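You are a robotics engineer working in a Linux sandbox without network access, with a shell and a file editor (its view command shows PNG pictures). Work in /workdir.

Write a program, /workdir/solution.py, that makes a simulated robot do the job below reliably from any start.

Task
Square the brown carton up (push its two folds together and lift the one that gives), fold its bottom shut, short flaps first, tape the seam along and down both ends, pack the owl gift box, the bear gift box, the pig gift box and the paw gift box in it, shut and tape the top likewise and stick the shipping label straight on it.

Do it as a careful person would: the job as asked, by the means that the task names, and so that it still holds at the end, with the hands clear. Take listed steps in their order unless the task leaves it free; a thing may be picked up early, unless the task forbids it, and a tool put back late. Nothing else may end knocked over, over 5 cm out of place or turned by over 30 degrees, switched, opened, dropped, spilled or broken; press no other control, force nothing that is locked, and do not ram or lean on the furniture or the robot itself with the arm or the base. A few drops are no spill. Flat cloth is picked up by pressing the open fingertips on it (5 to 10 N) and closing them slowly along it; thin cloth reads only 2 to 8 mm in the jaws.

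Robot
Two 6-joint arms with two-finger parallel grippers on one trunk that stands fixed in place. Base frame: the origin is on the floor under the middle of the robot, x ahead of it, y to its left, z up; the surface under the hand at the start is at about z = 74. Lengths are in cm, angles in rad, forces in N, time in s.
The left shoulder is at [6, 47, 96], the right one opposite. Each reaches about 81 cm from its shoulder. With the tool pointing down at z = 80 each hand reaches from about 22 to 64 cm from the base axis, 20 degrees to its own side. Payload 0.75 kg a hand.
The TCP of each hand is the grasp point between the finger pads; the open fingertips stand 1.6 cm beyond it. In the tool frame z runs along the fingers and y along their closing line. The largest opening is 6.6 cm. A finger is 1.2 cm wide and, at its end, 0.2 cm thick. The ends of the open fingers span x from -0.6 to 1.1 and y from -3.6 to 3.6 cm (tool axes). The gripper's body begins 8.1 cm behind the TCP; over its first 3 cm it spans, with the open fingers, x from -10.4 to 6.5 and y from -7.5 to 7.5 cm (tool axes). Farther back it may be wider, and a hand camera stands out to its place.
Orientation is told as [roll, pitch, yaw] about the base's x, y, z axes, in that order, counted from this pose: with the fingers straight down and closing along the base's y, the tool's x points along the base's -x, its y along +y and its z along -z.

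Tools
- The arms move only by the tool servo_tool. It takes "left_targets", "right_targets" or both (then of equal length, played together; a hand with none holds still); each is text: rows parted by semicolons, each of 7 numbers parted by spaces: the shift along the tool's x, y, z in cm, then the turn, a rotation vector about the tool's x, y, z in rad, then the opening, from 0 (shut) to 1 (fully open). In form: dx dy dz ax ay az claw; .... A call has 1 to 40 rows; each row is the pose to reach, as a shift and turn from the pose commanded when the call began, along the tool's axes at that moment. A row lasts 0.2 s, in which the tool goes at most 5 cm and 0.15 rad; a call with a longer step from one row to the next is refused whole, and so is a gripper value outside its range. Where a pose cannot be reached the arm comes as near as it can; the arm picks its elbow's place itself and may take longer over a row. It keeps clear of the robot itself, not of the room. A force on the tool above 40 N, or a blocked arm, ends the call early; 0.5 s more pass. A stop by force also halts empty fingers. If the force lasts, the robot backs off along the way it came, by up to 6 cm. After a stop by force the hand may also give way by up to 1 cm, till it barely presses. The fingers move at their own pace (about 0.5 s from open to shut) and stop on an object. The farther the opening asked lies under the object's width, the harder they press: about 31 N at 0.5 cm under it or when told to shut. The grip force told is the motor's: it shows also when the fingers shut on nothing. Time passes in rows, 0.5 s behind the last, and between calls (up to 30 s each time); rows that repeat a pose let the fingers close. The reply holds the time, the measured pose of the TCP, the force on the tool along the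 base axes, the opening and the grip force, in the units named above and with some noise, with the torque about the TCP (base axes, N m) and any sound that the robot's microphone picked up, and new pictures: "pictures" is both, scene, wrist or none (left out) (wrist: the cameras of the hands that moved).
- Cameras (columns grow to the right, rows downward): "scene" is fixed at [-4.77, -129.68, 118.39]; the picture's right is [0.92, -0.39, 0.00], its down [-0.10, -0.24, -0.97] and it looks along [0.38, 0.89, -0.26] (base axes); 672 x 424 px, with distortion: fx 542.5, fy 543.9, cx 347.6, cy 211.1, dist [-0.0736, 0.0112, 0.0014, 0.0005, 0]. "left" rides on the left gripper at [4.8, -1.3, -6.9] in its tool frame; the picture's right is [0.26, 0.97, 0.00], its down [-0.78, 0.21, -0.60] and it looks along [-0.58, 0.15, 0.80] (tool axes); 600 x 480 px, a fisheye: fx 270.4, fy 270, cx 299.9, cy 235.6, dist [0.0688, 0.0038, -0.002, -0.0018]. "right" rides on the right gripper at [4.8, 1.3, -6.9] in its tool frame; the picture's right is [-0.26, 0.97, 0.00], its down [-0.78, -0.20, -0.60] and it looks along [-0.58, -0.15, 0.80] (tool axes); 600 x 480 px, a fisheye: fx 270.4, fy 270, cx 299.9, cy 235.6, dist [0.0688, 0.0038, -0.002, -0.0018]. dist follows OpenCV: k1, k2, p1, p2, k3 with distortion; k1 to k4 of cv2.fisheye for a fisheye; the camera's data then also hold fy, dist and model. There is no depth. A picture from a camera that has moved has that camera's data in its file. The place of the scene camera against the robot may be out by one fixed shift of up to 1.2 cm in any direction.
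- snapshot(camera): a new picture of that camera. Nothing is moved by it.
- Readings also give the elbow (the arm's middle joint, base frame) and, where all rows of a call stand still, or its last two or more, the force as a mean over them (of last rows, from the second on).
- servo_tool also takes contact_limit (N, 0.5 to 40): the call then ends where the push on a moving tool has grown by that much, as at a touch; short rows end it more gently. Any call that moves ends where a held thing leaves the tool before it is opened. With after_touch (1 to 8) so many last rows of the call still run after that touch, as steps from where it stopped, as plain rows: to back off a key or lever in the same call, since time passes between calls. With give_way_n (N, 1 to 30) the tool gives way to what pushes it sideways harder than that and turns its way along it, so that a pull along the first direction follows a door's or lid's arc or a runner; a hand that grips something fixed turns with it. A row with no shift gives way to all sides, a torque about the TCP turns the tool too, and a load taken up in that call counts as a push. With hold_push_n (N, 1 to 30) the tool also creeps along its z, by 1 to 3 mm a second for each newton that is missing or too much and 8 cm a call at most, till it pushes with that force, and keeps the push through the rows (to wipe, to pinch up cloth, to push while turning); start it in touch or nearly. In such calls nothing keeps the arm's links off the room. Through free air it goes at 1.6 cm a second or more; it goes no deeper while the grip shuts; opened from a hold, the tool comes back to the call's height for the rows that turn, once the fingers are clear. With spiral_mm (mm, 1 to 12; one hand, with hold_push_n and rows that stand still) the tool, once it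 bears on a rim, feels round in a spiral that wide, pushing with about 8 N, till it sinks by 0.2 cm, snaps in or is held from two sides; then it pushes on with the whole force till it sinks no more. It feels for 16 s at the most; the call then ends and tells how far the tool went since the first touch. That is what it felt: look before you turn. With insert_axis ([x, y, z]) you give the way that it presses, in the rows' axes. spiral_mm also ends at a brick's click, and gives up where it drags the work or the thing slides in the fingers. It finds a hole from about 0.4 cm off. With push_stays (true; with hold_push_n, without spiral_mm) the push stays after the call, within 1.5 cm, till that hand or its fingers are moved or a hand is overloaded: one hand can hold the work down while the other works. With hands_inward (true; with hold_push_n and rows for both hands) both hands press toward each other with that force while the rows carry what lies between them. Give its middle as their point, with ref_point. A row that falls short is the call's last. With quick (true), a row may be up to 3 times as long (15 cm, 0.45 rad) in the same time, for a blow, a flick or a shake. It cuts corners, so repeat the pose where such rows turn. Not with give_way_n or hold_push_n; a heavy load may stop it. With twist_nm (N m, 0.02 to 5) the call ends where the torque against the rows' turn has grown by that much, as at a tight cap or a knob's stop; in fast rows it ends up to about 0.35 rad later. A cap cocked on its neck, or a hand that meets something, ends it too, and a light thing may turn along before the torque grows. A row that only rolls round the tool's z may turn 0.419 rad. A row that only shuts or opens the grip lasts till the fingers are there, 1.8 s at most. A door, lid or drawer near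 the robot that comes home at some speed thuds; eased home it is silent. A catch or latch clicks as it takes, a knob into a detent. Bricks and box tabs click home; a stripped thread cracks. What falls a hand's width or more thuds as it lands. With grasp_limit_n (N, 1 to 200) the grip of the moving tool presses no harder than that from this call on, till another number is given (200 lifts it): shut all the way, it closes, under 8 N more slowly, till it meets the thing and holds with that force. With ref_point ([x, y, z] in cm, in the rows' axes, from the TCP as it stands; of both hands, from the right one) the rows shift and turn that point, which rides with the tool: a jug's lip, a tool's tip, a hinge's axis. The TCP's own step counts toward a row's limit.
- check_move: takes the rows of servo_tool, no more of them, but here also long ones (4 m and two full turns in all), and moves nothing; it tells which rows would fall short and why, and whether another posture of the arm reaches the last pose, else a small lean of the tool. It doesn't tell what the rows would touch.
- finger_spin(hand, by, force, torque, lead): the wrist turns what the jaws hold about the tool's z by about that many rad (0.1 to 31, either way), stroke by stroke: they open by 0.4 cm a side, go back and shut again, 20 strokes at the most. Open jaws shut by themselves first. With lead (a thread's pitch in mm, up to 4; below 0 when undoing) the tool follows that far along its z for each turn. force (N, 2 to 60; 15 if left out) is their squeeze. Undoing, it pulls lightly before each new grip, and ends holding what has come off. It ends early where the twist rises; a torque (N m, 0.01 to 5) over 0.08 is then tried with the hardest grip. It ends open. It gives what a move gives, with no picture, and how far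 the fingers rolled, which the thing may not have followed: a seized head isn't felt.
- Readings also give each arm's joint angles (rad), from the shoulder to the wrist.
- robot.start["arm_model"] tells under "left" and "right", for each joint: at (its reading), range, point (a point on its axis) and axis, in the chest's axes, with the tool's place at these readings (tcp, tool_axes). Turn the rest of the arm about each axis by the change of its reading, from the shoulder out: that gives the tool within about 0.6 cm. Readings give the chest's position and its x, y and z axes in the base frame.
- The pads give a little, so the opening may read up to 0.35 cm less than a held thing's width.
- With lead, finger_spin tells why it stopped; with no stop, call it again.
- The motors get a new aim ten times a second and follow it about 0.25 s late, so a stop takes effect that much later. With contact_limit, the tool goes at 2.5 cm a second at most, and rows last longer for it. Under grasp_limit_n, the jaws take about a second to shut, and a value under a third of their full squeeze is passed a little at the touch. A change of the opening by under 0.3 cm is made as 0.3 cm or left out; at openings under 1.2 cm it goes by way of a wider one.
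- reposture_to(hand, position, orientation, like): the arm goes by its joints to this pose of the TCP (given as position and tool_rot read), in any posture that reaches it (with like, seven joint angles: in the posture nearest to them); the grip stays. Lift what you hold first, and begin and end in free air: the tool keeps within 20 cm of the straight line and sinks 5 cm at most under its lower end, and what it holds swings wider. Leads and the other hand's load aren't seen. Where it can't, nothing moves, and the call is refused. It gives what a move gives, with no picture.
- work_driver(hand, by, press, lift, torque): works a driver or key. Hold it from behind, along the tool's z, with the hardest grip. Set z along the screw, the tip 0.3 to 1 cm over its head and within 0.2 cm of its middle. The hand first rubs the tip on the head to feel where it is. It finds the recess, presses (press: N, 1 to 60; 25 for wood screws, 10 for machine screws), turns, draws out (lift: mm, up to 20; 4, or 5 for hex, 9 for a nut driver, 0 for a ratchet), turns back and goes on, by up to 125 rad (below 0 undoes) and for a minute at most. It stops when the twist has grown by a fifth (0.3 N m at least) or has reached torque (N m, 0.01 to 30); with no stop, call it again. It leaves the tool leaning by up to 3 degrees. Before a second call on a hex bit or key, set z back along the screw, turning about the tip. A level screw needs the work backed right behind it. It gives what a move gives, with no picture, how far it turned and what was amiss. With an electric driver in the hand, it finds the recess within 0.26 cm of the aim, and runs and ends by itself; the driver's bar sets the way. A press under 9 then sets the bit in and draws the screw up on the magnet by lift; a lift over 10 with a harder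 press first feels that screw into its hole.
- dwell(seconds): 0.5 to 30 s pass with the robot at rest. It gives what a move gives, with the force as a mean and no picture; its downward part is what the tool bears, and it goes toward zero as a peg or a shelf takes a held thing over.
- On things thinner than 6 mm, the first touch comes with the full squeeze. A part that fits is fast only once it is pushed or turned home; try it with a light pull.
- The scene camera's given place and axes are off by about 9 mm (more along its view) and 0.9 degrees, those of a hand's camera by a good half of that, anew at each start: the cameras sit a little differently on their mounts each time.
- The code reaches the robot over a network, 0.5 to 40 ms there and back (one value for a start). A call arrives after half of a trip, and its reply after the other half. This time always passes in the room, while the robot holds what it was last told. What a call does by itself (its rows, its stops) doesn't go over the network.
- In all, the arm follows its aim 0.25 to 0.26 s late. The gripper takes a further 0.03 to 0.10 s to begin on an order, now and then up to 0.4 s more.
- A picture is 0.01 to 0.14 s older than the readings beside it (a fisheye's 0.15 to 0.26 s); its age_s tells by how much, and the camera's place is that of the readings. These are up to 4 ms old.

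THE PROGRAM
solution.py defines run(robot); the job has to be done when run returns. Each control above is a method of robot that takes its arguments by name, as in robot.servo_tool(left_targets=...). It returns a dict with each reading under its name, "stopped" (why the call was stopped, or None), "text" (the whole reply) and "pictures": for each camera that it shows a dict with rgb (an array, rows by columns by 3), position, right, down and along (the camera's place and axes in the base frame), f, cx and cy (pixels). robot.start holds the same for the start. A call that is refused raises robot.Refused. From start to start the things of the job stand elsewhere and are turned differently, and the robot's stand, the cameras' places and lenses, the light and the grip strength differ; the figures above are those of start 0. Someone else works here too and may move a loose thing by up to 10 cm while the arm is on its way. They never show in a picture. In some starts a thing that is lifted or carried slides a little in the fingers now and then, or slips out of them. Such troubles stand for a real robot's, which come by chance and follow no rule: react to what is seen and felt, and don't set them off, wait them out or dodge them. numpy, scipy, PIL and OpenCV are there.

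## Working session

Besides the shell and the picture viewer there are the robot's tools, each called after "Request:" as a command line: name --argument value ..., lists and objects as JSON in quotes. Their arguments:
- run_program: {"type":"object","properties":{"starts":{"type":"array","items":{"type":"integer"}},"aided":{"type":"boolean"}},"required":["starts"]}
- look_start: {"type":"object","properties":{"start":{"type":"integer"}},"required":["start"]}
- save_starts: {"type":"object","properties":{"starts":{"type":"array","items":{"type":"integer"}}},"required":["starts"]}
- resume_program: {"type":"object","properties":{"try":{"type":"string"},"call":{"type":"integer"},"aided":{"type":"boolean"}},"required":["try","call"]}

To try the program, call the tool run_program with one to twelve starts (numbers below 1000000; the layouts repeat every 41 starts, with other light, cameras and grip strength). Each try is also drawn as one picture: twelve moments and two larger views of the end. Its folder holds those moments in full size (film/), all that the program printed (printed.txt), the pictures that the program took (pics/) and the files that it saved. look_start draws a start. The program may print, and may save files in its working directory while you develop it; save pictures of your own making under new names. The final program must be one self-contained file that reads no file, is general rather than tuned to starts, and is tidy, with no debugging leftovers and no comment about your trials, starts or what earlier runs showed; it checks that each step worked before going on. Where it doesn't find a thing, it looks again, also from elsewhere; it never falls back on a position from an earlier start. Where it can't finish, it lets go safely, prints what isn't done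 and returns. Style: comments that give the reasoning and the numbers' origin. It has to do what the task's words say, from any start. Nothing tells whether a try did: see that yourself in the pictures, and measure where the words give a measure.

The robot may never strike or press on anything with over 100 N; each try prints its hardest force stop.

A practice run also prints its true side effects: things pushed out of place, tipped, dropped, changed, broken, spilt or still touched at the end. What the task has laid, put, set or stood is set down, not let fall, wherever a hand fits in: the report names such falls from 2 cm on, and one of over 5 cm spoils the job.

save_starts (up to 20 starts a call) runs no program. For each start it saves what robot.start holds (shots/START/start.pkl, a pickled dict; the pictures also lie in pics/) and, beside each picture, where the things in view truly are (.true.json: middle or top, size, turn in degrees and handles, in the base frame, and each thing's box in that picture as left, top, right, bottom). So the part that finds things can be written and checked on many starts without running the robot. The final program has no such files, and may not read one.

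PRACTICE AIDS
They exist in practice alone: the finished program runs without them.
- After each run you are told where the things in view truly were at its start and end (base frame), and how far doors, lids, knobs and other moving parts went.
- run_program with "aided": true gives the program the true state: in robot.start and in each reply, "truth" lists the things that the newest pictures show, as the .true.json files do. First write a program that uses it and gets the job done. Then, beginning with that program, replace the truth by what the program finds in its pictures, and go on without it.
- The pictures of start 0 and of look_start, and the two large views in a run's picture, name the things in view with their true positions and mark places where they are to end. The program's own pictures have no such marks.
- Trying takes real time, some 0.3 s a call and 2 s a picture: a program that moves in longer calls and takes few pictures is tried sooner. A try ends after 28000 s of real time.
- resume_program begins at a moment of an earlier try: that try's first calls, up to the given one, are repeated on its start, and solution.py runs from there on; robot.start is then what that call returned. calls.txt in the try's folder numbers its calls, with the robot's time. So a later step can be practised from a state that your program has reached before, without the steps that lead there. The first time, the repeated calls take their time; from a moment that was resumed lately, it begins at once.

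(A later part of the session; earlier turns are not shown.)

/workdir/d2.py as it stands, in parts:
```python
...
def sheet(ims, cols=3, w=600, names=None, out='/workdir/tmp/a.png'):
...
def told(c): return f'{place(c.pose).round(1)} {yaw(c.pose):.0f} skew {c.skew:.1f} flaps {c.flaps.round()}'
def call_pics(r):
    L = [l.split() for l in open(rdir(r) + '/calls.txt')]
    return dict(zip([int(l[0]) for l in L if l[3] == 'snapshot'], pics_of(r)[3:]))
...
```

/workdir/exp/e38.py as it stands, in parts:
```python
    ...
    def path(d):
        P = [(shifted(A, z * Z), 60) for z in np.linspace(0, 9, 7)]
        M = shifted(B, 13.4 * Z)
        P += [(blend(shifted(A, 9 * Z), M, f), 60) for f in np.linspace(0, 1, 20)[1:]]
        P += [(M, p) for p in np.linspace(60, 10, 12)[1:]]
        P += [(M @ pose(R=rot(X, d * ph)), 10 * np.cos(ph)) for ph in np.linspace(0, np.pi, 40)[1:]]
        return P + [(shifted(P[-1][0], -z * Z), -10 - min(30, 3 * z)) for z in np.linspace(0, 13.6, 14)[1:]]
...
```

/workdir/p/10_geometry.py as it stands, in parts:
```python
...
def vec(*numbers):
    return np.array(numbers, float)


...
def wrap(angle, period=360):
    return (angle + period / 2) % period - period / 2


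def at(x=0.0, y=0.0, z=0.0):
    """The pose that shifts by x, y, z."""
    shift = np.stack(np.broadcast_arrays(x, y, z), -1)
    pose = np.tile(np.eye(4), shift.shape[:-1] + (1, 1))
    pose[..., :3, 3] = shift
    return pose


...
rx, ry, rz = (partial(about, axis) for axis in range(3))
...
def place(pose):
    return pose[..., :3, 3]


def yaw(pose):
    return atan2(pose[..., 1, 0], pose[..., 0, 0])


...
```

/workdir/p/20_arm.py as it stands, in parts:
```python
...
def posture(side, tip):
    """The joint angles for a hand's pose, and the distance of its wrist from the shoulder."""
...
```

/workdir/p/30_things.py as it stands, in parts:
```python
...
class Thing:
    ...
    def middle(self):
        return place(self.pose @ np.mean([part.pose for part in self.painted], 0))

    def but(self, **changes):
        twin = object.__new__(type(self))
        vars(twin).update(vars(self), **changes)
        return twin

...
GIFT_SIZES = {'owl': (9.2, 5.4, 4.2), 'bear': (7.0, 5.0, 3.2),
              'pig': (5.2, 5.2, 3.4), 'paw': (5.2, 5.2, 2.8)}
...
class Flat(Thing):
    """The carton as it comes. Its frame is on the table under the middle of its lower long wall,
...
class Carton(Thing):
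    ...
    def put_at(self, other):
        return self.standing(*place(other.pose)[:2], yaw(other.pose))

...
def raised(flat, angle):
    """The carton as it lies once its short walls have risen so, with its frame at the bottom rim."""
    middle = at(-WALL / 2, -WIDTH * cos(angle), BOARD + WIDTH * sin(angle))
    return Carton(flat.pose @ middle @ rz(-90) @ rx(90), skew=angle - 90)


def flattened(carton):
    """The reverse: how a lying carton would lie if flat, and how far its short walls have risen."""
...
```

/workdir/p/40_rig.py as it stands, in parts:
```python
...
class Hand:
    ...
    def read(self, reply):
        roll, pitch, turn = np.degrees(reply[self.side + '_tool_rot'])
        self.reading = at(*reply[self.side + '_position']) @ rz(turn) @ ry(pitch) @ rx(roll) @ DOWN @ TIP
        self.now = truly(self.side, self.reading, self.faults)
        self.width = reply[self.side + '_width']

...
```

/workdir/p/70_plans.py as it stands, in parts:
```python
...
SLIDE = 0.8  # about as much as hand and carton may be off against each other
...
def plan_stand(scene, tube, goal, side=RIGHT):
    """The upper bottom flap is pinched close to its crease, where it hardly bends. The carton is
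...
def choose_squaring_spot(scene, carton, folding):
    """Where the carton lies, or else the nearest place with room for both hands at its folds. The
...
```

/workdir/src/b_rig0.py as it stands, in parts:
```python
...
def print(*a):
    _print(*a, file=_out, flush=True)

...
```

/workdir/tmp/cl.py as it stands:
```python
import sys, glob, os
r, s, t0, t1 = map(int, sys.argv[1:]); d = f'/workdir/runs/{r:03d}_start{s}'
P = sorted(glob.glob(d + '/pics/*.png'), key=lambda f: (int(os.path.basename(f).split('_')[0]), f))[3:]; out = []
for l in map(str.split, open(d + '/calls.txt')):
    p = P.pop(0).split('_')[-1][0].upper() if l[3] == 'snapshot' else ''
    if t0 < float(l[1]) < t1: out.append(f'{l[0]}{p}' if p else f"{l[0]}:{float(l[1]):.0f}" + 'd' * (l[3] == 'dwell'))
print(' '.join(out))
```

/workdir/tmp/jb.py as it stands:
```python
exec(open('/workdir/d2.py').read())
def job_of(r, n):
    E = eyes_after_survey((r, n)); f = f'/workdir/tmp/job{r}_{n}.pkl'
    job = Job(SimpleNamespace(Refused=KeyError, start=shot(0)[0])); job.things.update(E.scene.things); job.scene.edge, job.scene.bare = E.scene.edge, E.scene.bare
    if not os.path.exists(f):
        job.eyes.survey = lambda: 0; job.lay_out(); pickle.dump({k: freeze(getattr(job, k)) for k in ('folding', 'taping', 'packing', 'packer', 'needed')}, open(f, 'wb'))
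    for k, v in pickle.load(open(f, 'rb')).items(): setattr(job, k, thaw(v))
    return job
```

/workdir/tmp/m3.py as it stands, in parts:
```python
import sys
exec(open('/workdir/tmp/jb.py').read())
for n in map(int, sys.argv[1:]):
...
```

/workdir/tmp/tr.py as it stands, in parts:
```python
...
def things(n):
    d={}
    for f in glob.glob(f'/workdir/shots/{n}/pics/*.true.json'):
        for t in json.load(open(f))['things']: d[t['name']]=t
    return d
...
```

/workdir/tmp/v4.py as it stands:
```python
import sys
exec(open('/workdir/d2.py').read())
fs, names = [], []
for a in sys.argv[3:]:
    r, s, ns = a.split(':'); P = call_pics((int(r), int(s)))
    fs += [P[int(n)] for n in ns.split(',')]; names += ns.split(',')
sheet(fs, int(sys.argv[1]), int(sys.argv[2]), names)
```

View /workdir/runs/164_start259/film.png

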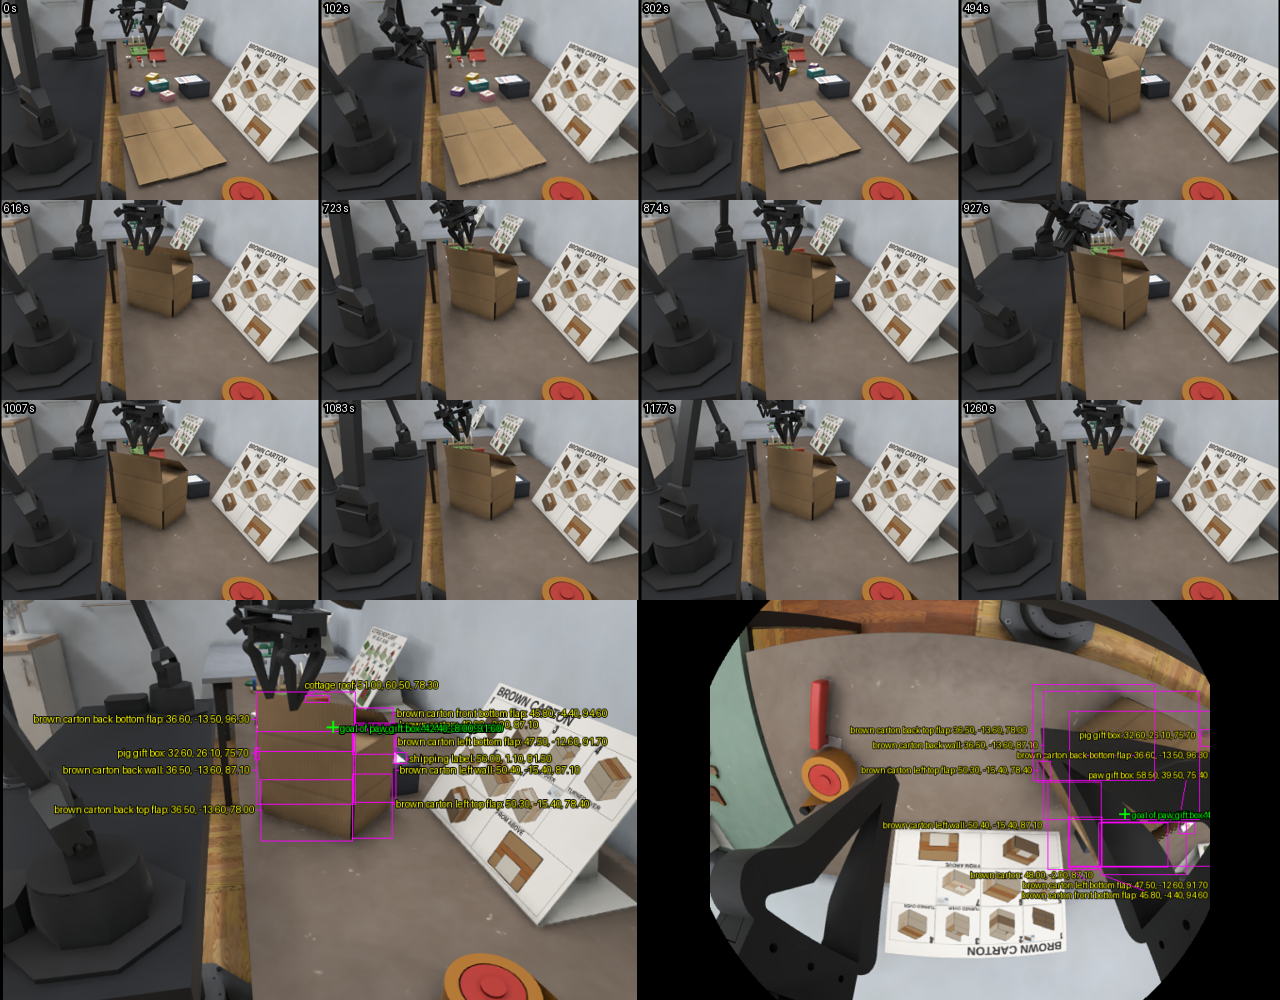

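```bash
cd /workdir && export OMP_NUM_THREADS=1 OPENBLAS_NUM_THREADS=1 && python3 tmp/cl.py 164 259 490 645; python3 tmp/cl.py 164 261 680 930; python3 tmp/v4.py 4 400 164:261:225,226,229,230,233,234,237,238 164:257:219,220; sed -n 75,203p p/60_eyes.py
```

```text
240:491 241:493 242:494d 243L 244S 245:504 246:507 247:508d 248L 249R 250S 251:514 252:539d 253:543 254:546 255:548 256:549d 257L 258S 259:552 260:553d 261L 262S 263:560 264:564 265:565d 266R 267S 268:568 269:569 270:571 271:573 272:575 273:579 274:584 275:585d 276L 277S 278:588 279:591 280:592d 281L 282R 283S 284:602 285:604d 286:607 287:611 288:614 289:615 290:616d 291L 292S 293:625 294:626d 295L 296S 297:632 298:636 299:637d 300R 301S 302:640 303:641 304:644
256:708d 257:712 258:714d 259R 260S 261:741 262:742d 263R 264S 265:773 266:774d 267R 268S 269:808 270:808d 271R 272S 273:846 274:847 275:849d 276:853 277:856 278:857d 279R 280S 281:886 282:892 283:893d 284L 285R 286S 287:899 288:901 289:902d 290L 291S 292:905 293:906d 294L 295S 296:909 297:910d 298L 299S 300:913 301:914d 302L 303S 304:918 305:919d 306L 307S 308:922 309:923d 310L 311S 312:926d

class Eyes:
    def __init__(self, rig):
        self.rig, self.scene = rig, rig.scene
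        self.mounts = dict.fromkeys(MOUNT, np.zeros(6))
        self.views, self.casts = [], {}

    def view(self, camera):
        picture = self.rig.robot.snapshot(camera=camera)['pictures'][camera]
        view = View(camera, picture, np.vstack([hand.bulk() for hand in self.rig.hands.values()]))
        view.given, view.reading = view.pose, camera in SIDES and self.rig.hands[camera].reading
        view.pose = self.true_camera(view, {})
        return view

    def true_camera(self, view, changes):
        """Where a picture was taken from, by the calibration with these changes."""
        camera = view.camera
        pose = view.given @ from_steps(self.mounts[camera] + changes.get((camera, 'mount'), 0) + changes.get(view, 0))
        if camera not in SIDES:
            return pose
        faults = self.rig.hands[camera].faults + changes.get((camera, 'faults'), 0)
        return truly(camera, view.reading, faults) @ inv(view.reading) @ pose

    @lru_cache(maxsize=8)
    def mask(self, view, name):
        """The pixels of a thing's colour. A gift box is a white patch with a rim of its own colour;
        that and the label are filled in where they bear print."""
        def painted(paint):
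            return (cv2.inRange(view.colour, *PAINTS[paint] + self.casts[view.camera]) > 0) & view.clear

        own, white = painted(name), painted('label')
        mask = np.float32(own)
        if name not in ('carton', 'gun'):
            patches = ndimage.label(ndimage.binary_closing(own | white, iterations=2))[0]
            sizes, owns, whites = (np.bincount(patches.ravel(), np.ravel(part)) for part in (patches > 0, own, white))
            mask[:] = 0
            for patch in np.flatnonzero((sizes > 100) & (owns > 0.04 * sizes) & (whites > 0.1 * sizes)):
                hull = cv2.convexHull(cv2.findNonZero(np.uint8(patches == patch)))
                inside = cv2.fillConvexPoly(0 * mask, hull, 1)
                wider, rim = cv2.dilate(inside, None, iterations=3) > 0, inside > cv2.erode(inside, None, iterations=3)
                gift = max(GIFT_SIZES, key=lambda paint: painted(paint)[wider].sum())
                if name not in GIFT_SIZES or name == gift and own[rim].mean() > 0.07:
                    mask = np.maximum(mask, inside)
        return cv2.GaussianBlur(mask, (0, 0), 2)

    def tried(self, views, name, thing, doubt, frame=None):
        """How good a guess turns out, by its edges and its colour, and the thing as fitted.

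        Each picture's evidence is kept apart, so that it can be taken anew once the others have
        narrowed the search.
        """
        varied = partial(thing.varied, frame=at(*place(thing.pose)) if frame is None else frame)
        evidence, sight, match = {None: (np.diag(doubt ** -2.0), 0 * doubt)}, {}, {}
        for view in views + views * (len(views) > 1):
            evidence.pop(view, None)
            weight, pull = map(sum, zip(*evidence.values()))
            mean, spread, sight[view], match[view] = fit_outline(
                view, lambda values: (view.pose @ from_steps(values[:6]), varied(values[6:])),
                self.scene.blocks(name), np.r_[np.zeros(6), np.linalg.solve(weight, pull)],
                block_diag(np.diag(PLAY[view.camera] ** 2), inv(weight)), self.scene.random)
            if match[view] > 0.35:
                sure = inv(spread[6:, 6:])
                evidence[view] = sure - weight, sure @ mean[6:] - pull
        thing = varied(np.linalg.solve(*map(sum, zip(*evidence.values()))))
        seen = sum(sight.values())
        agreement = sum(sight[view] * match[view] for view in views) / max(seen, 0.4 + 0.5 * seen)
        colour = max(shown(view, self.mask(view, name), thing, thing.pose) for view in views)
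        return Guess(agreement / thing.CLEAR * min(0.7 + 0.5 * colour, 1), thing)

    def checked(self, views, name, thing, doubt):
        """Tries a guess, and for an open carton also what its flaps tell by themselves."""
        guess = self.tried(views, name, thing, doubt)
        other = swung(views, guess.thing, self.scene.blocks(name)) if doubt is STANDING else guess.thing
        return guess if other is guess.thing else best_of(guess, self.tried(views, name, other, doubt))

    def searched(self, view, name, thing, doubt, *grid):
        poses = likely_poses(*colour_matches(view, self.mask(view, name), thing, *grid))
        return best_of(Guess(0, thing), *(self.tried([view], name, thing.but(pose=pose), doubt) for pose in poses))

    def most_backed(self, name, guesses):
        """Two edges in one picture can mislead, so the colours in all the pictures have a say."""
        masks = {view: self.mask(view, name) for view in self.views}
        return max(guesses, key=lambda guess: guess.merit > 0.55 and guess.merit + sum(
            colour_matches(view, mask, guess.thing, *around(guess.thing, 6, 10))[1].max(initial=1 / 3)
            for view, mask in masks.items()) / 2)

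    def glance(self, name, *cameras, or_else=(), within=16):
        """Finds a thing anew from where the cameras are, also if someone has moved it. `or_else`
        are other shapes that it may have, such as the one it had before a step."""
        guises = [expected(thing) for thing in (self.scene.things[name], *or_else)]
        self.rig.wait(0.5)  # pictures are up to 0.3 s old
        views = [self.view(camera) for camera in cameras]
        for view, hand in itertools.product(views, self.rig.hands.values()):
            load = moved(hand.now, hand.load.bulk)
            view.clear &= ~view.covered_by(balls(load[:, :3], load[:, 3] + 0.5))
        guess, *others = (self.checked(views, name, *guise) for guise in guises)
        guess = best_of(guess, *(other._replace(merit=other.merit - 0.06) for other in others))
        for (thing, doubt), view in itertools.product(guises, views):
            if guess.merit < thing.SURE:
                alone = best_of(self.tried([view], name, thing, doubt),
                                self.searched(view, name, thing, doubt, *around(thing, within, thing.PERIOD / 2)))
                guess = best_of(guess, self.checked(views, name, alone.thing, doubt))
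                if view is views[0]:  # from the others it may be hidden by something foreign
                    guess = best_of(guess, alone._replace(merit=alone.merit - 0.15))
        if guess.merit > 0.7:
            self.scene.things[name] = guess.thing
        return guess.merit > 0.7

    def aim(self, side, target, distance, slope, azimuth=None):
        plan = plan_look(self.scene, self.rig.hands[side], self.rig.hands[OTHER[side]].bulk(),
                         target, distance, slope, azimuth)
        if plan.room > 0.5:
            self.rig.travel(side, plan.path[0], 1.0)
        return plan.choice.azimuth

    def find(self, name, side, distance=26, slope=65, or_else=()):
        """Goes to look at a thing; where it isn't found, from farther off and from elsewhere."""
        target = self.scene.things[name].middle
        self.rig.rest(OTHER[side])
        azimuth = None
        for farther, turn in ((0, 50), (8, -100), (12, 50), (16, 0)):
            azimuth = self.aim(side, target, distance + farther, slope, azimuth) + turn
            if self.glance(name, side, 'scene', or_else=or_else, within=18 + farther):
                return self.scene.things[name]
        raise Trouble(f'the {name} is not found')

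    def grip_on(self, side, name, thing, *cameras):
        """Sees how a thing sits in the fingers. Returns the hand's pose in the thing's frame."""
        self.rig.wait(0.5)
```

View /workdir/tmp/a.png

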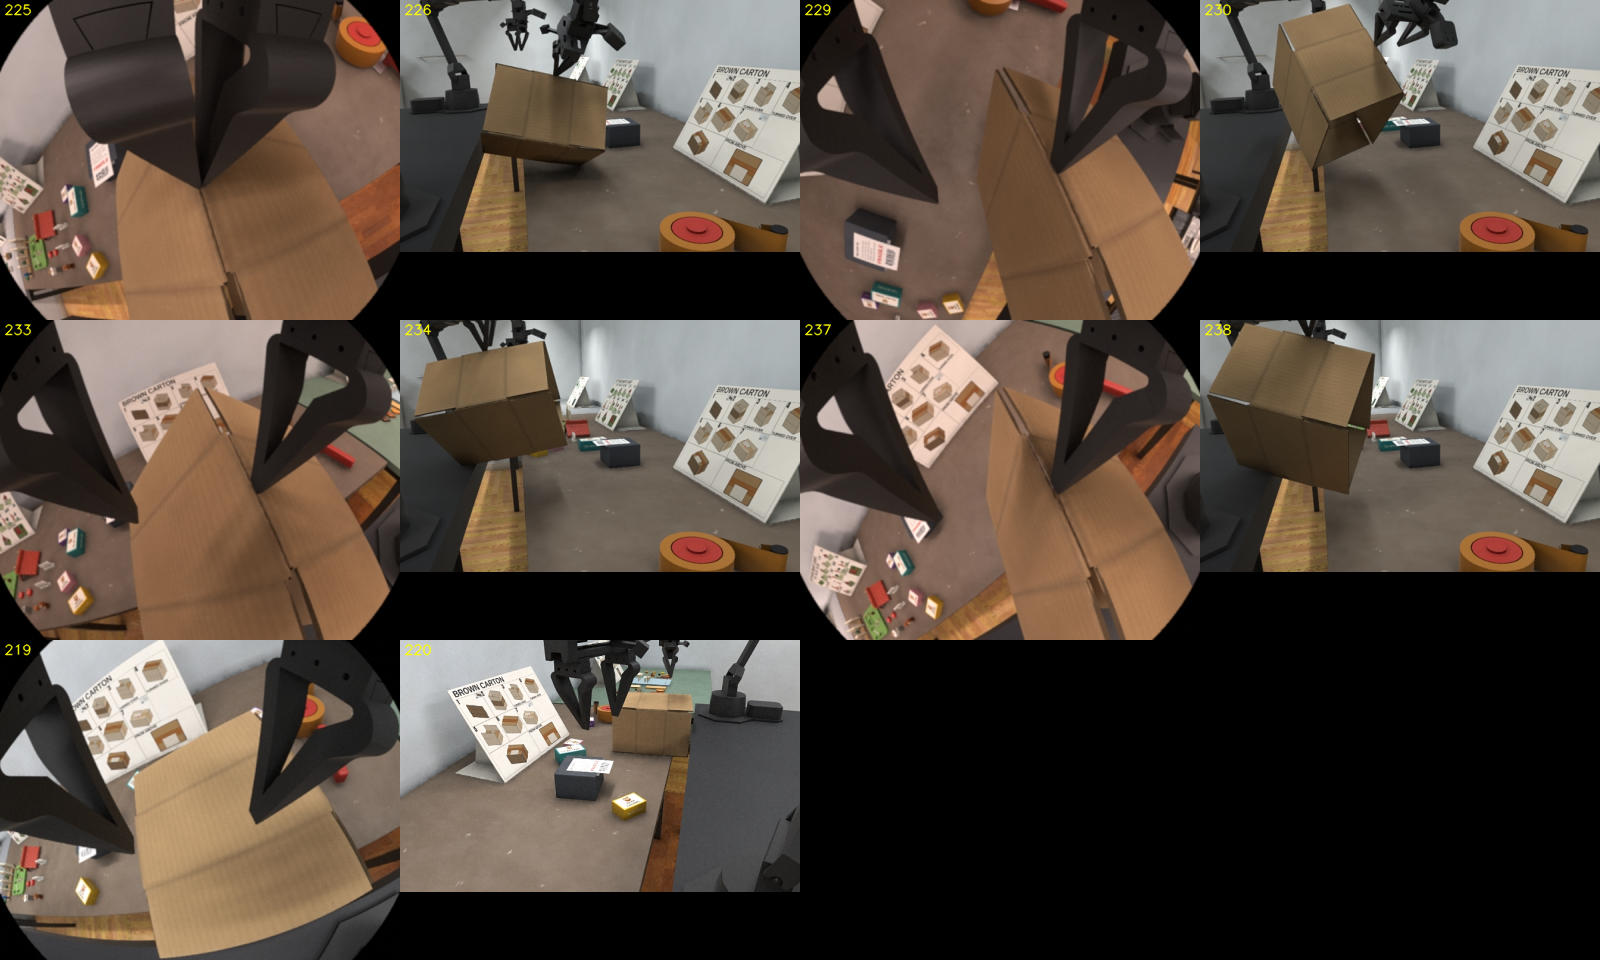

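```bash
cd /workdir && export OMP_NUM_THREADS=1 OPENBLAS_NUM_THREADS=1 && cat tmp/m3a.txt tmp/m3b.txt; sed -n '219,228p' runs/164_start257/calls.txt | cut -c1-200; ls runs/164_start257/film; sed -n '/^def plan_stand/,/^def /p;/^def plan_bend/,/^def /p;/^def best_plan/,/^def /p;/^def plan_square/,/^def /p' p/70_plans.py; sed -n '/def still_view/,/^    def /p' p/60_eyes.py; grep -n "^def \|^class " p/70_plans.py; sed -n '/^def gap_to_itself/,/^def /p' p/*.py; grep -n "^SPLAY\|^LONG_FOLD\|^SHORT_FOLD\|^EASED" p/*.py
cat > tmp/v5.py <<'E'
exec(open('/workdir/d2.py').read())
P = call_pics((164,259)); fs=[P[n] for n in (257,276,281,282,283,291,292,300)]+sorted(glob.glob('runs/164_start257/film/*.png'))[-6:-2]
sheet(fs,4,400,[os.path.basename(f) for f in fs])
E
python3 tmp/v5.py
```

```text
219 456.9 s snapshot
220 456.9 s snapshot
221 487.2 s servo_tool
222 489.2 s dwell
223 492.5 s servo_tool
224 493.9 s servo_tool
225 495.9 s dwell
226 499.4 s servo_tool
227 500.8 s servo_tool
228 502.8 s dwell
00_0s.png
01_18s.png
02_59s.png
03_82s.png
04_110s.png
05_172s.png
06_229s.png
07_268s.png
08_319s.png
09_370s.png
10_487s.png
11_546s.png
def plan_square(scene, flat, risen=Flat.ANGLE):
    """The ends of shut fingers against the two folds, leaning so that nothing else touches them.
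    A flat pad would bear on both layers and hold them shut.

    Leaning fingertips jam if they are pushed along the table. So the left ones are set down clear
    of their fold, and the right ones first slide the carton up to them."""
    o = options(x=(0, -2.5, 2.5), lean=(35, 40, 46), swing=(0, -20, 20, -40, 40), roll=(90, -90))
    cost = (o.x / 3) ** 2 + (o.swing / 30) ** 2
    blocks, slid = scene.blocks('carton'), flat.pose @ at(0, SLIDE)
    wall = Block(slid @ at(0, LENGTH) @ rx(5) @ at(z=WIDTH), vec(DEPTH, 0.2, WIDTH), 5)
    paths = (slid @ at(o.x, LENGTH + vec(0.3, 0.3, 2.7, 5, 12), vec(8, 0, 0.3, 6, 17))
             @ pointing(o.swing - 90, o.lean, o.roll))
    left = scene.best(LEFT, paths, 0, blocks + [wall], o, cost + ((o.lean - 42) / 15) ** 2)
    way = np.concatenate([at(0, -LENGTH - 2 * WIDTH - 2.2, vec(8, 0)), at(0, -2.2) @ on_arc(vec(risen)),
                          at(0, SLIDE) @ on_arc(np.linspace(risen, OVERBEND, 6))])
    paths = flat.pose @ at(o.x) @ way @ pointing(o.swing + 90, o.lean, o.roll)
    cost += ((o.lean - 35) / 15) ** 2 + ((o.x - left.choice.x) / 3) ** 2 + max(14 - hardest_squeeze(flat), 0) ** 2
    right = scene.best(RIGHT, paths, 0, blocks, o, cost)
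    # Overbent, the left wall leans far out, and the carton may have slid 2 cm that way.
    leaning = slid @ at(0, LENGTH + 2) @ rx(90 - OVERBEND) @ at(z=WIDTH)
    sweep = moved(leaning, filling((DEPTH, 0.2, WIDTH), 0.8))
    return tightened(left, scene.gaps(sweep, blocks).min()), right


def plan_stand(scene, tube, goal, side=RIGHT):
def plan_stand(scene, tube, goal, side=RIGHT):
    """The upper bottom flap is pinched close to its crease, where it hardly bends. The carton is
    tipped onto its top flaps and turned, just clear of the table."""
    o = options(roll=(0, 180), lean=(0, -10, 10, -20, 20), short=(0.8, 2.2), turn=(0, 180), lift=(3, 9))
    grip = at(0, WIDTH + BOARD / 2, o.short) @ pointing(0, o.lean, o.roll)
    slanted = at(0, WIDTH + BOARD / 2, o.short) @ pointing(0, o.lean, o.roll, -10)  # clears the bench
    middle = tube.pose @ at(z=-WALL / 2)
    share, tipped = vec(0, 0.05, 0.15, 0.4, 0.7, 1, 1), vec(90, 60, 30, 0, 0, 0, 0)
    x, y, _ = (place(middle) + np.outer(share, place(goal.pose) - place(middle))).T
    z = (TABLE + (WIDTH + BOARD) * sin(tipped) + (goal.height - WALL / 2) * cos(tipped)
         + o.lift * vec(1, 1, 1, 1, 1, 1, 0))
    track = (at(x, y, z) @ rz(yaw(middle) + share * wrap(yaw(goal.pose) + o.turn - yaw(middle)))
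             @ rx(tipped) @ at(z=WALL / 2))
    paths = chain(tube.pose @ at(0, vec(0.5, 0), vec(11, 0)) @ slanted, track @ grip, at(z=9.5) @ track[:, -1:] @ grip)
    cost = (o.lean / 15) ** 2 + o.short / 2 + o.lift / 20
    blocks = scene.blocks('carton')
    frames = chain(np.tile(tube.pose, (1, 2, 1, 1)), track, track[:, -1:])
    sweeps = moved(track, tube.bulk)
    cost = cost[:, 0] + np.maximum(2 - scene.gaps(sweeps, blocks).min((1, 2)), 0) ** 2
    flap = Block(frames @ tube.parts[3].pose @ at(z=-1.5), tube.parts[3].half, 9)
    return scene.best(side, paths, 0.9, blocks + [flap], o, cost)


# ---- Flaps

def flap_way(flap, other, angle):
def plan_bend(scene, carton, pair, angle):
    """The hands push opposite flaps along one line, so that the light carton stays where it is.
    Pushes that are 2 cm out of line are enough to shear it flat."""
    # Past 90 degrees a finger that leans more would bear on the rim.
    lean = 10 if angle < 0 else 42 if angle <= 90 else 0
    o = options(lean=lean + vec(0, -12, 8), tilt=(0, -15, 15, -28, 28, -40, 40), roll=ALL_ROUND)
    cost = ((o.lean - lean) / 15) ** 2 + (o.tilt / 35) ** 2 + (o.roll % 90) / 200
    # A flap that is bent outward bears with its edge on the finger, 1.7 cm behind the tip.
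    hands = at(0, 1.7 * sin(o.tilt) * (angle < 0)) @ pointing(0, o.lean, o.roll, o.tilt)
    panels = [block for i, block in enumerate(carton.blocks()) if i not in pair]
    blocks = scene.blocks('carton') + worked_on(panels, 3)
    creases = carton.pose @ carton.but(skew=0).creases  # a flap that is led askew may catch on the rim

    def plans(pair, aside):
        return best_pair(*(
            scene.ranked(side, creases[flaps[0]] @ at(0, aside * MIRROR[side]) @ flap_way(*carton.flaps[flaps], angle)
                         @ hands, 0, blocks, o, cost + aside ** 2 / 6, enough=1.5, count=30)
            for side, flaps in zip(SIDES, (pair, pair[::-1]))))

    pair = left_first(carton, pair)
    best = plans(pair, 0)
    for way in ((pair[::-1], 0), (pair, 2), (pair, -2)):
        if total_cost(best) > 1.8:
            best = min(best, plans(*way), key=total_cost)
    return best


def plan_slide(scene, carton, goal, side=RIGHT, beside=NOTHING):
    def still_view(self, side):
        self.rig.wait(0.5)
        self.views.append(self.view(side))
        return self.views[-1]

    def calibrate(self):
8:def plan_look(scene, hand, beside, target, distance, slope, azimuth=None):
22:def plan_tour(scene, side, beside):
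41:def plan_take_gift(scene, name, side, carton=None):
59:def plan_lift(scene, hand):
67:def plan_park_gift(scene, gift, side, grip, needed, packer):
100:def slot(name):
106:def plan_pack(scene, carton, name, side, grip):
125:def plan_track(scene, carton, goal):
138:def plan_stroke(scene, carton, goal, handles, rise, claw=0):
151:def plan_drag(scene, carton, goal):
169:def on_arc(angle):
178:def hardest_squeeze(flat):
184:def plan_square(scene, flat, risen=Flat.ANGLE):
208:def plan_stand(scene, tube, goal, side=RIGHT):
233:def flap_way(flap, other, angle):
254:def left_first(carton, pair):
260:def plan_bend(scene, carton, pair, angle):
287:def plan_slide(scene, carton, goal, side=RIGHT, beside=NOTHING):
303:def plan_pull_square(scene, carton):
322:def gun_grip(hang):
328:def gun_at(x, z, tilt):
334:def within_reach(guns, grip):
343:def plan_take_gun(scene, gun):
353:def plan_put_gun(home, first_grip, grip):
365:def plan_right_gun(scene, gun, home):
414:def plan_hold(scene, carton):
427:def plan_tape(scene, carton, grip, holds):
437:def plan_steady(scene, carton):
444:def plan_turn_over(scene, carton, goal):
482:def plan_take_label(scene, feeder):
492:def label_grip(taken):
497:def label_spot(carton, choice):
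502:def plan_lay_label(scene, carton, grip):
513:def plan_pat(scene, label, spots, beside=NOTHING):
529:def cheapest(candidates, planner):
545:def carton_spots(scene, carton, xs, ys, azimuths, inside):
555:def spots_near(scene, carton, xs, ys, turns, bother):
561:def taping_plans(scene, carton):
568:def upright_at(carton, flaps):
572:def choose_taping_spot(scene):
589:def choose_folding_spot(scene, taping):
603:def packing_plans(scene, carton, side):
608:def choose_packing_spot(scene, taping, side=LEFT):
622:def choose_squaring_spot(scene, carton, folding):
639:def choose_labelling_spot(scene, carton):
def gap_to_itself(bulk, load):
    """The gap of the hand's bracket and load from the arm that bears them."""
    return gap_between(bulk[..., -1 - len(load):, :], bulk[..., 2:len(ROD_RADII), :])


# ==== The things ==================================================================================
# Their measures were taken from the things themselves.

TABLE = 74.0

# A block is a solid cuboid. Balls whose depth is under `bare` may touch it.
Block = namedtuple('Block', 'pose half bare', defaults=[-1.0])


def gap_to_block(bulk, block):
p/70_plans.py:524:SHORT_FOLD, LONG_FOLD = 145, 90  # a crease that is held for 20 s keeps 0.6 of its bend
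p/70_plans.py:525:EASED, SPREAD = -20, -45  # flaps that stand so are out of a hand's way, or of a loaded one's
p/70_plans.py:526:SPLAY, SPLAYED = {EASED: -35, SPREAD: -72}, (EASED, EASED, SPREAD, SPREAD)
```

View /workdir/tmp/a.png

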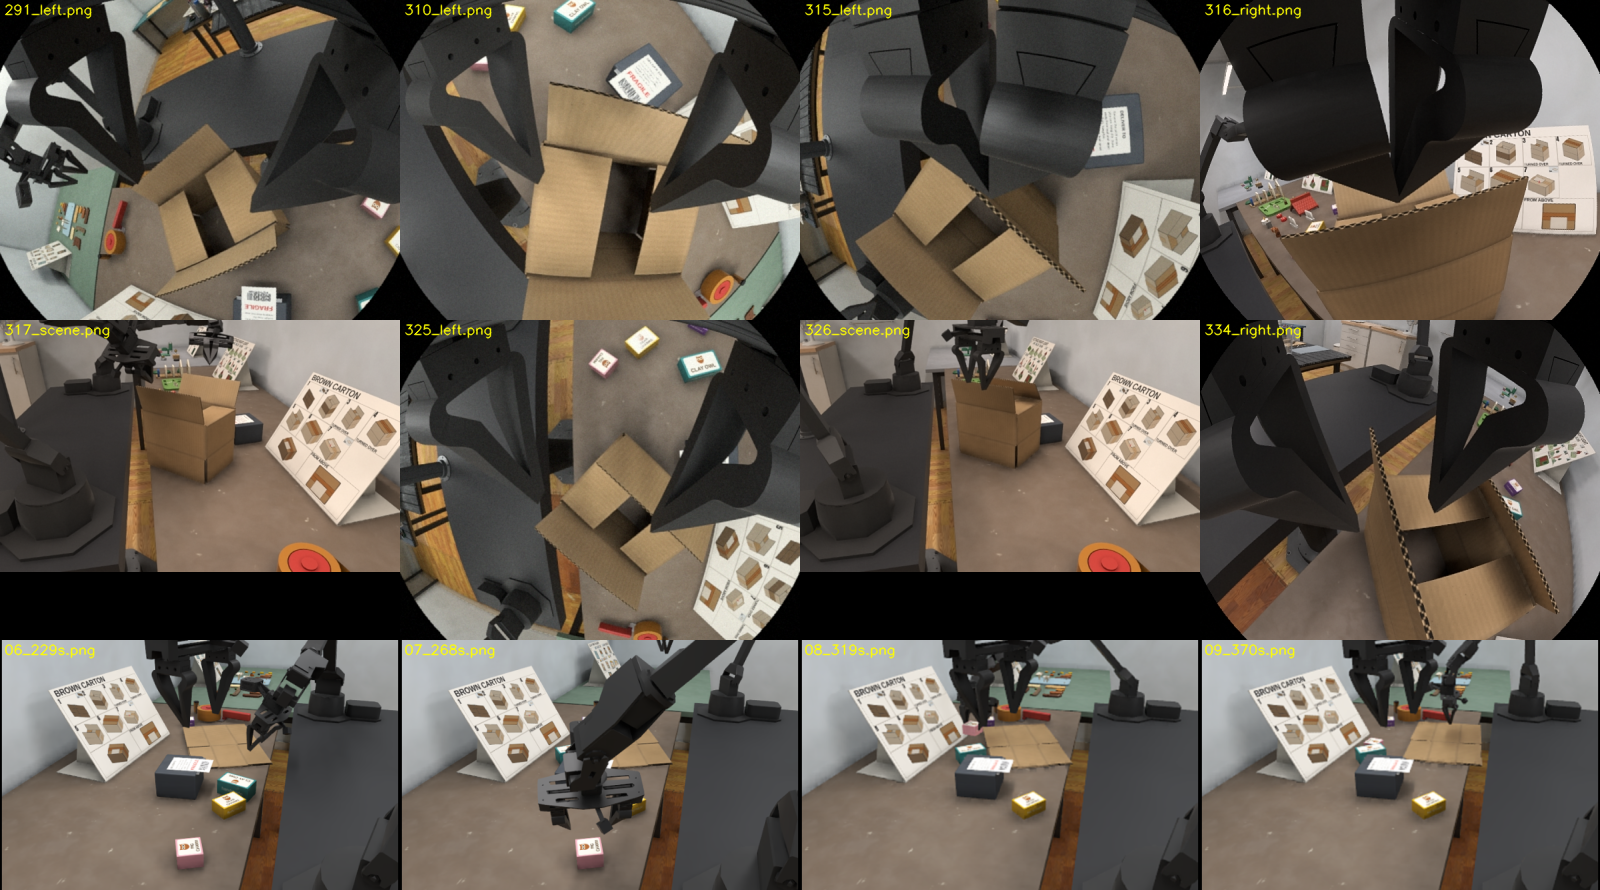

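```bash
cd /workdir && export OMP_NUM_THREADS=1 OPENBLAS_NUM_THREADS=1; cat tmp/m3a.txt tmp/m3b.txt; sed -n '233,253p' p/70_plans.py; sed -n '/^def joint_room/,/^def /p;/^def posture/,/^def /p' p/20_arm.py; grep -n "^JOINT_\|^SHOULDER" p/*.py; sed -n '/    def ranked/,/^def /p' p/30_things.py; sed -n '622,637p' p/70_plans.py; grep -n "def out_of\|out of reach" -r p dev_*.py | head
cat > tmp/v5.py <<'E'
exec(open('/workdir/d2.py').read())
fs=sorted(glob.glob('runs/164_start257/film/*.png'))[-2:]
sheet(fs,2,672,[os.path.basename(f) for f in fs])
E
python3 tmp/v5.py
```

```text
261 fold [38.  -4.  92.1] 120 skew 0.0 flaps [0. 0. 0. 0.] tape [ 36.  -14.   92.1] 135 skew 0.0 flaps [0. 0. 0. 0.] pack [38.  10.  84.3] 95 skew 0.0 flaps [-20. -20. -45. -45.] left [array([-0.9,  0.2, -0.1,  2.2, -0.2,  1.1, -0.2,  0. , -0. ]), array([-0. , -0.1,  0.9, -0.2,  0.9, -0.6,  0.5, -0.1,  0.2])]
259 fold [36.  -6.  92.1] 120 skew 0.0 flaps [0. 0. 0. 0.] tape [ 36.  -14.   92.1] 135 skew 0.0 flaps [0. 0. 0. 0.] pack [34.   4.  84.3] 105 skew 0.0 flaps [-20. -20. -45. -45.] left [array([-0.1,  0.2,  0.1, -0.7,  1.2,  3. , -0.1, -0.1,  0.2]), array([-0.2, -0.4,  0.2, -0.4,  1.7,  4. ,  0. ,  0.2, -0.1])]
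257 fold [ 34.  -12.   92.1] 135 skew 0.0 flaps [0. 0. 0. 0.] tape [ 34.  -14.   92.1] 135 skew 0.0 flaps [0. 0. 0. 0.] pack [ 30.  -16.   84.3] 85 skew 0.0 flaps [-20. -20. -45. -45.] right [array([ 0.7,  0.2,  0.2, -2.6, -1.2,  1.6, -0.4, -0.1,  0.2]), array([ 1.1,  0.7, -0.6, -2.1,  0.4, -0.1, -0. ,  0.1,  0.2])]
def flap_way(flap, other, angle):
    """A fingertip's way from above and beside a flap round its crease, in the crease's frame. It
    goes nearer to the crease as the flap turns in, not to run off it.

    If the two flaps stand unlike, pushing both would shove the carton aside. Then the one that is
    further in goes first, and pins the carton down for the other."""
    if angle < 0:
        stages = np.linspace(max(flap, other), angle, 4)
    elif min(flap, other) > 45 or abs(flap - other) < 15:
        stages = np.linspace(min(flap, other, 50), angle, 4)
    else:
        stages = (min(flap, 50), 90, 90, angle) if flap > other else (flap, flap, 90, angle)
    angles = np.interp(np.linspace(0, 3, 10), range(4), stages)
    radii = np.interp(angles * np.sign(angle), (-45, 0, 45, 90, 130), (7, 6.3, 6.3, 5.3, 4.8))
    ends = vec(FLAP, radii[0]) * sin(angles[0])
    beside = ends.min() - 2.7 if angle > 0 else ends.max() + 2.9
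    above = max(FLAP * cos(flap) + 3, FLAP * cos(other) + 3, 7)
    return at(np.r_[beside, beside, radii * sin(angles)], 0,
              np.r_[above, radii[0] * cos(angles[0]), radii * cos(angles)])


def posture(side, tip):
    """The joint angles for a hand's pose, and the distance of its wrist from the shoulder."""
    wrist = at(*-SHOULDER[side]) @ tip @ inv(WRIST_TO_TIP)
    x, y, z = np.moveaxis(place(wrist), -1, 0)
    span = norm(place(wrist))
    bend = np.degrees(np.arccos(np.clip(
        (span ** 2 - UPPER_ARM ** 2 - FOREARM ** 2) / (2 * UPPER_ARM * FOREARM), -1, 1)))
    waist = atan2(y, x)
    lean = atan2(np.hypot(x, y), z) - atan2(FOREARM * sin(bend), UPPER_ARM + FOREARM * cos(bend))
    w = ry(90 - lean - bend) @ rz(-waist) @ wrist
    m = MIRROR[side]
    return np.stack([m * waist, lean - CRANK, bend + CRANK,
                     m * atan2(w[..., 1, 0], -w[..., 2, 0]),
                     np.degrees(np.arccos(np.clip(w[..., 0, 0], -1, 1))),
                     m * atan2(w[..., 0, 1], w[..., 0, 2])], -1), span


def truly(side, reading, faults):
def joint_room(joints, span):
    """How far a posture is from its limits, with 4 degrees counted like 1 cm of clearance."""
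    return np.minimum(np.minimum(joints - JOINT_LOW, JOINT_HIGH - joints).min(-1) / 4, REACH - span)


# Bulk is told by balls: x, y, z, radius and depth, which is how far behind the fingertips the ball
# lies. What is carried has depth 0, like the fingertips: it may touch what is worked on.

def balls(centres, radius, depth=0.0):
p/20_arm.py:9:SHOULDER = {LEFT: vec(6, 47, 96), RIGHT: vec(6, -47, 96)}
p/20_arm.py:12:JOINT_LOW, JOINT_HIGH = vec(-175, -104, 11, -175, 6, -175), vec(175, 70, 178, 175, 126, 175)
    def ranked(self, side, paths, claw, blocks, choices, cost=0.0, load=NOTHING, beside=NOTHING,
               enough=2.0, count=1):
        """The best few of the paths. Each clearance under `enough` adds to an option's cost.

        `beside` are the other arm's balls. Options are looked at in the order of what their
        joints alone cost, until none that is left can be better.
        """
        joints, span = posture(side, paths)
        jumps = np.abs(np.diff(joints, axis=1)).max((1, 2), initial=0) > 120
        slack = np.where(jumps, -9, joint_room(joints, span).min(1))
        floor = np.ravel(cost) + shortfall(slack, enough) + self.random.uniform(0, self.whim, len(slack))
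        order, plans = np.argsort(floor), []
        for first in range(0, len(order), 24):
            batch = order[first:first + 24]
            if len(plans) == count and floor[batch[0]] >= plans[-1].cost - 0.3:
                break
            bulk = arm_bulk(side, joints[batch], claw, load)
            these = [b._replace(pose=b.pose[batch]) if b.pose.ndim == 4 else b for b in blocks]
            gaps = np.column_stack([self.gaps(bulk, these).min(1),
                                    gap_to_itself(bulk, load).min(1),
                                    gap_between(bulk, beside).min(1)])
            costs = floor[batch] + shortfall(gaps, enough).sum(1)
            plans += [Plan(side, paths[i], min(slack[i], gaps[k].min()), costs[k], bulk[k],
                           SimpleNamespace(**{name: v[i, 0] for name, v in vars(choices).items()}))
                      for k, i in enumerate(batch)]
            plans = sorted(plans, key=lambda plan: plan.cost)[:count]
        return plans

    def best(self, *args, **kwargs):
        return self.ranked(*args, **kwargs)[0]


def tightened(plan, room, enough=2.0):
def choose_squaring_spot(scene, carton, folding):
    """Where the carton lies, or else the nearest place with room for both hands at its folds. The
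    further it has risen, the less readily it is moved."""
    def plans(spot):
        yield from plan_square(scene, *flattened(spot))
        yield plan_stand(scene, raised(Flat(flattened(spot)[0].pose @ at(0, SLIDE + 2)), 90), folding)
        yield from itertools.chain(*plan_drag(scene, carton, spot))

    spots, (flat, risen) = [(0, carton)], flattened(carton)
    for x, y, turn in lattice(range(-15, 10, 3), range(-12, 19, 3), range(-36, 37, 12)):
        pose = at(x, y) @ flat.pose @ Flat.MIDDLE @ rz(turn) @ inv(Flat.MIDDLE)
        ends = apply(pose @ Flat.MIDDLE, [(0, -LENGTH - WIDTH - 3, 0), (0, LENGTH + WIDTH + 3, 0)])
        if scene.inside_edge(ends).min() > 7:
            spots.append((4 + risen + np.hypot(x, y) / 8 + abs(turn) / 12, Flat(pose)))
    return cheapest(spots, plans)

p/40_rig.py:105:            why = reply['stopped'] or next((key for key in reply if 'out of reach' in key), None)
```

View /workdir/tmp/a.png

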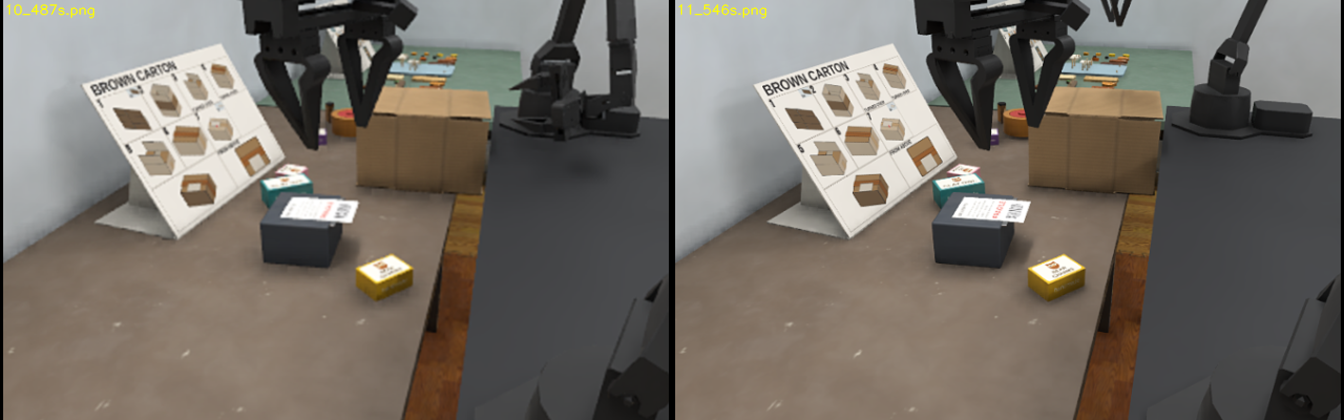

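```bash
cd /workdir && export OMP_NUM_THREADS=1 OPENBLAS_NUM_THREADS=1 && cat > tmp/q1.py <<'E'
exec(open('/workdir/tmp/jb.py').read())
j = job_of(164,257); sc=j.scene
for g in GIFT_SIZES: del j.things[g]
flat=j.carton; print(told(flat))
sp,pl=choose_squaring_spot(sc,flat,j.folding); print('spot',told(sp),[round(p.room,1) for p in pl])
np.set_printoptions(suppress=True,precision=1,linewidth=150)
print(posture(RIGHT,pl[2].path)[0][:3])
t0=raised(Flat(flattened(sp)[0].pose @ at(0, SLIDE + 2)), 90); print('planned', t0.middle, yaw(t0.pose))
mid=vec(32,-33.8,82.3); 
for yw in (94,):
    T=at(*mid[:2])@rz(wrap(2*(yw-yaw(t0.pose)))/2)@at(*-t0.middle[:2]); t=t0.but(pose=T@t0.pose); print(t.middle,yaw(t.pose))
    j.carton=t
    for side,goal in ((RIGHT,j.folding),(LEFT,j.packing),(LEFT,j.folding)):
        p=plan_stand(sc,t,t.put_at(goal),side); print(side,p.room,p.cost,p.choice); q,s=posture(side,p.path); print(np.c_[q,s,place(p.path)][:4])
E
python3 tmp/q1.py; sed -n '/^def arm_bulk/,/^def /p' p/20_arm.py; grep -n "^ROD_RADII\|^BENCH\|^PLINTH\|^BASE" -A2 p/*.py; sed -n '/    def gaps/,/    def ranked/p' p/30_things.py; sed -n 125,168p p/70_plans.py
```

```text
def arm_bulk(side, joints, claw, load=NOTHING):
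    """The balls of the forearm and upper arm, then those of the hand and its load."""
    crank, elbow, wrist, tip = links(side, joints)
    crank, elbow, wrist = (place(link)[..., None, :] for link in (crank, elbow, wrist))
    share = np.linspace(0, 1, 8)[:, None]
    rods = np.concatenate([wrist + share * (elbow - wrist),
                           crank + share[:5] * (SHOULDER[side] - crank)], -2)
    return np.concatenate([balls(rods, ROD_RADII, 99), moved(tip, hand_bulk(side, claw, load))], -2)


def gap_between(some, others):
p/20_arm.py:87:ROD_RADII = [3.2] * 3 + [2.4] * 4 + [3.6, 3.2] + [2.4] * 4  # from the wrist toward the shoulder
p/20_arm.py-88-
p/20_arm.py-89-
    def gaps(self, bulk, blocks, bare=3.0):
        """Clearances of a set of balls, one for each obstacle, along the last axis."""
        blocks = [TABLE_TOP._replace(bare=bare), *FIXED, *blocks]
        gaps = [self.gap_to_foreign(bulk), *(gap_to_block(bulk, block) for block in blocks)]
        return np.stack(np.broadcast_arrays(*gaps), -1)

    def ranked(self, side, paths, claw, blocks, choices, cost=0.0, load=NOTHING, beside=NOTHING,
def plan_track(scene, carton, goal):
    """The carton's way to a pose, and the room on it. It first steps aside if a corner might catch
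    on something. The nearer it lies to a thing, the less it may close in on it."""
    o, legs = options(aside=(0, 2, 4), azimuth=ALL_ROUND), np.linspace(0, 4, 13)
    aside, share = o.aside * np.interp(legs, range(5), (0, 1, 1, 1, 0)), np.maximum(legs - 1, 0) / 3
    tracks = at(aside * cos(o.azimuth), aside * sin(o.azimuth)) @ blend(carton.pose, goal, share)
    gaps = np.delete(scene.gaps(moved(tracks, carton.bulk), scene.blocks('carton')), 1, -1)
    known = np.minimum(gaps[..., len(FIXED) + 1:], 1.5)
    rooms = 2 - 3 * ((known[:, :1] - known) / np.maximum(known[:, :1], 0.3)).max((1, 2), initial=0)
    best = np.argmin(o.aside[:, 0] / 3 + shortfall(rooms, 2) + (np.maximum(3 - gaps, 0) ** 2).sum(2).mean(1))
    return tracks[best, [0, 0, 3, 6, 9, 12, 12]], rooms[best]


def plan_stroke(scene, carton, goal, handles, rise, claw=0):
    """Fingertips that are pressed on the carton at these handles slide it over the table. Open
    ones stand astride the seam. Unpressed, the handles stand off by `rise`."""
    o = options(azimuth=(0, -45, -90), lean=(0, 15, 30, 42), roll=ALL_ROUND)
    (track, room), blocks = plan_track(scene, carton, goal), scene.blocks('carton')
    hands = at(*np.outer(rise + 5 * Z, (1, 0, 0, 0, 0, 0, 1))) @ pointing(o.azimuth, o.lean, o.roll)
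    cost = (o.lean / 40) ** 2 + np.abs(o.roll) / 400 + 30 * claw * (1 - np.abs(hands[:, :1, 1, 1]))
    plans = [scene.ranked(side, track @ at(*handle) @ hands, claw, blocks, o, cost, count=20)
             for side, handle in handles.items()]
    *left, right = best_pair(*plans) if LEFT in handles else plans[0][:1]
    return [*left, tightened(right, room)._replace(swept=np.concatenate([right.swept, moved(track, carton.bulk)], 1))]


def plan_drag(scene, carton, goal):
    """The strokes that get it there. The flat carton turns as it likes under one hand, so two press
    on the ends of the wall that it lies on. The right one may first have to fetch it nearer.
    Walls that have half risen are pressed flat again."""
    if goal is carton:
        return []
    if isinstance(goal, Carton):
        return [plan_stroke(scene, carton, goal.pose, {RIGHT: (0, 0, 0.3)}, FLAP * cos(carton.flaps.min()) * Z, 1)]
    flat, risen = flattened(carton)
    both, rise = {LEFT: (0, 9, 0.7), RIGHT: (0, -10, 1.1)}, place(on_arc(risen) - on_arc(Flat.ANGLE))
    ways = [[plan_stroke(scene, flat, goal.pose, both, rise)]]
    for share in (0.6, 1) * bool(least_room(ways[0][0]) < 1):
        nearer = Flat(at(*share * (goal.middle - flat.middle)) @ flat.pose)
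        ways.append([plan_stroke(scene, flat, nearer.pose, {RIGHT: (0, -WIDTH, 1.2)}, rise),
                     plan_stroke(scene, nearer, goal.pose, both, rise)])
    return min(ways, key=lambda way: sum(plan.cost + 1 for plan in itertools.chain(*way)))

Traceback (most recent call last):
  File "/workdir/tmp/q1.py", line 4, in <module>
    flat=j.carton; print(told(flat))
                         ~~~~^^^^^^
  File "<string>", line 191, in told
AttributeError: 'Flat' object has no attribute 'skew'
```

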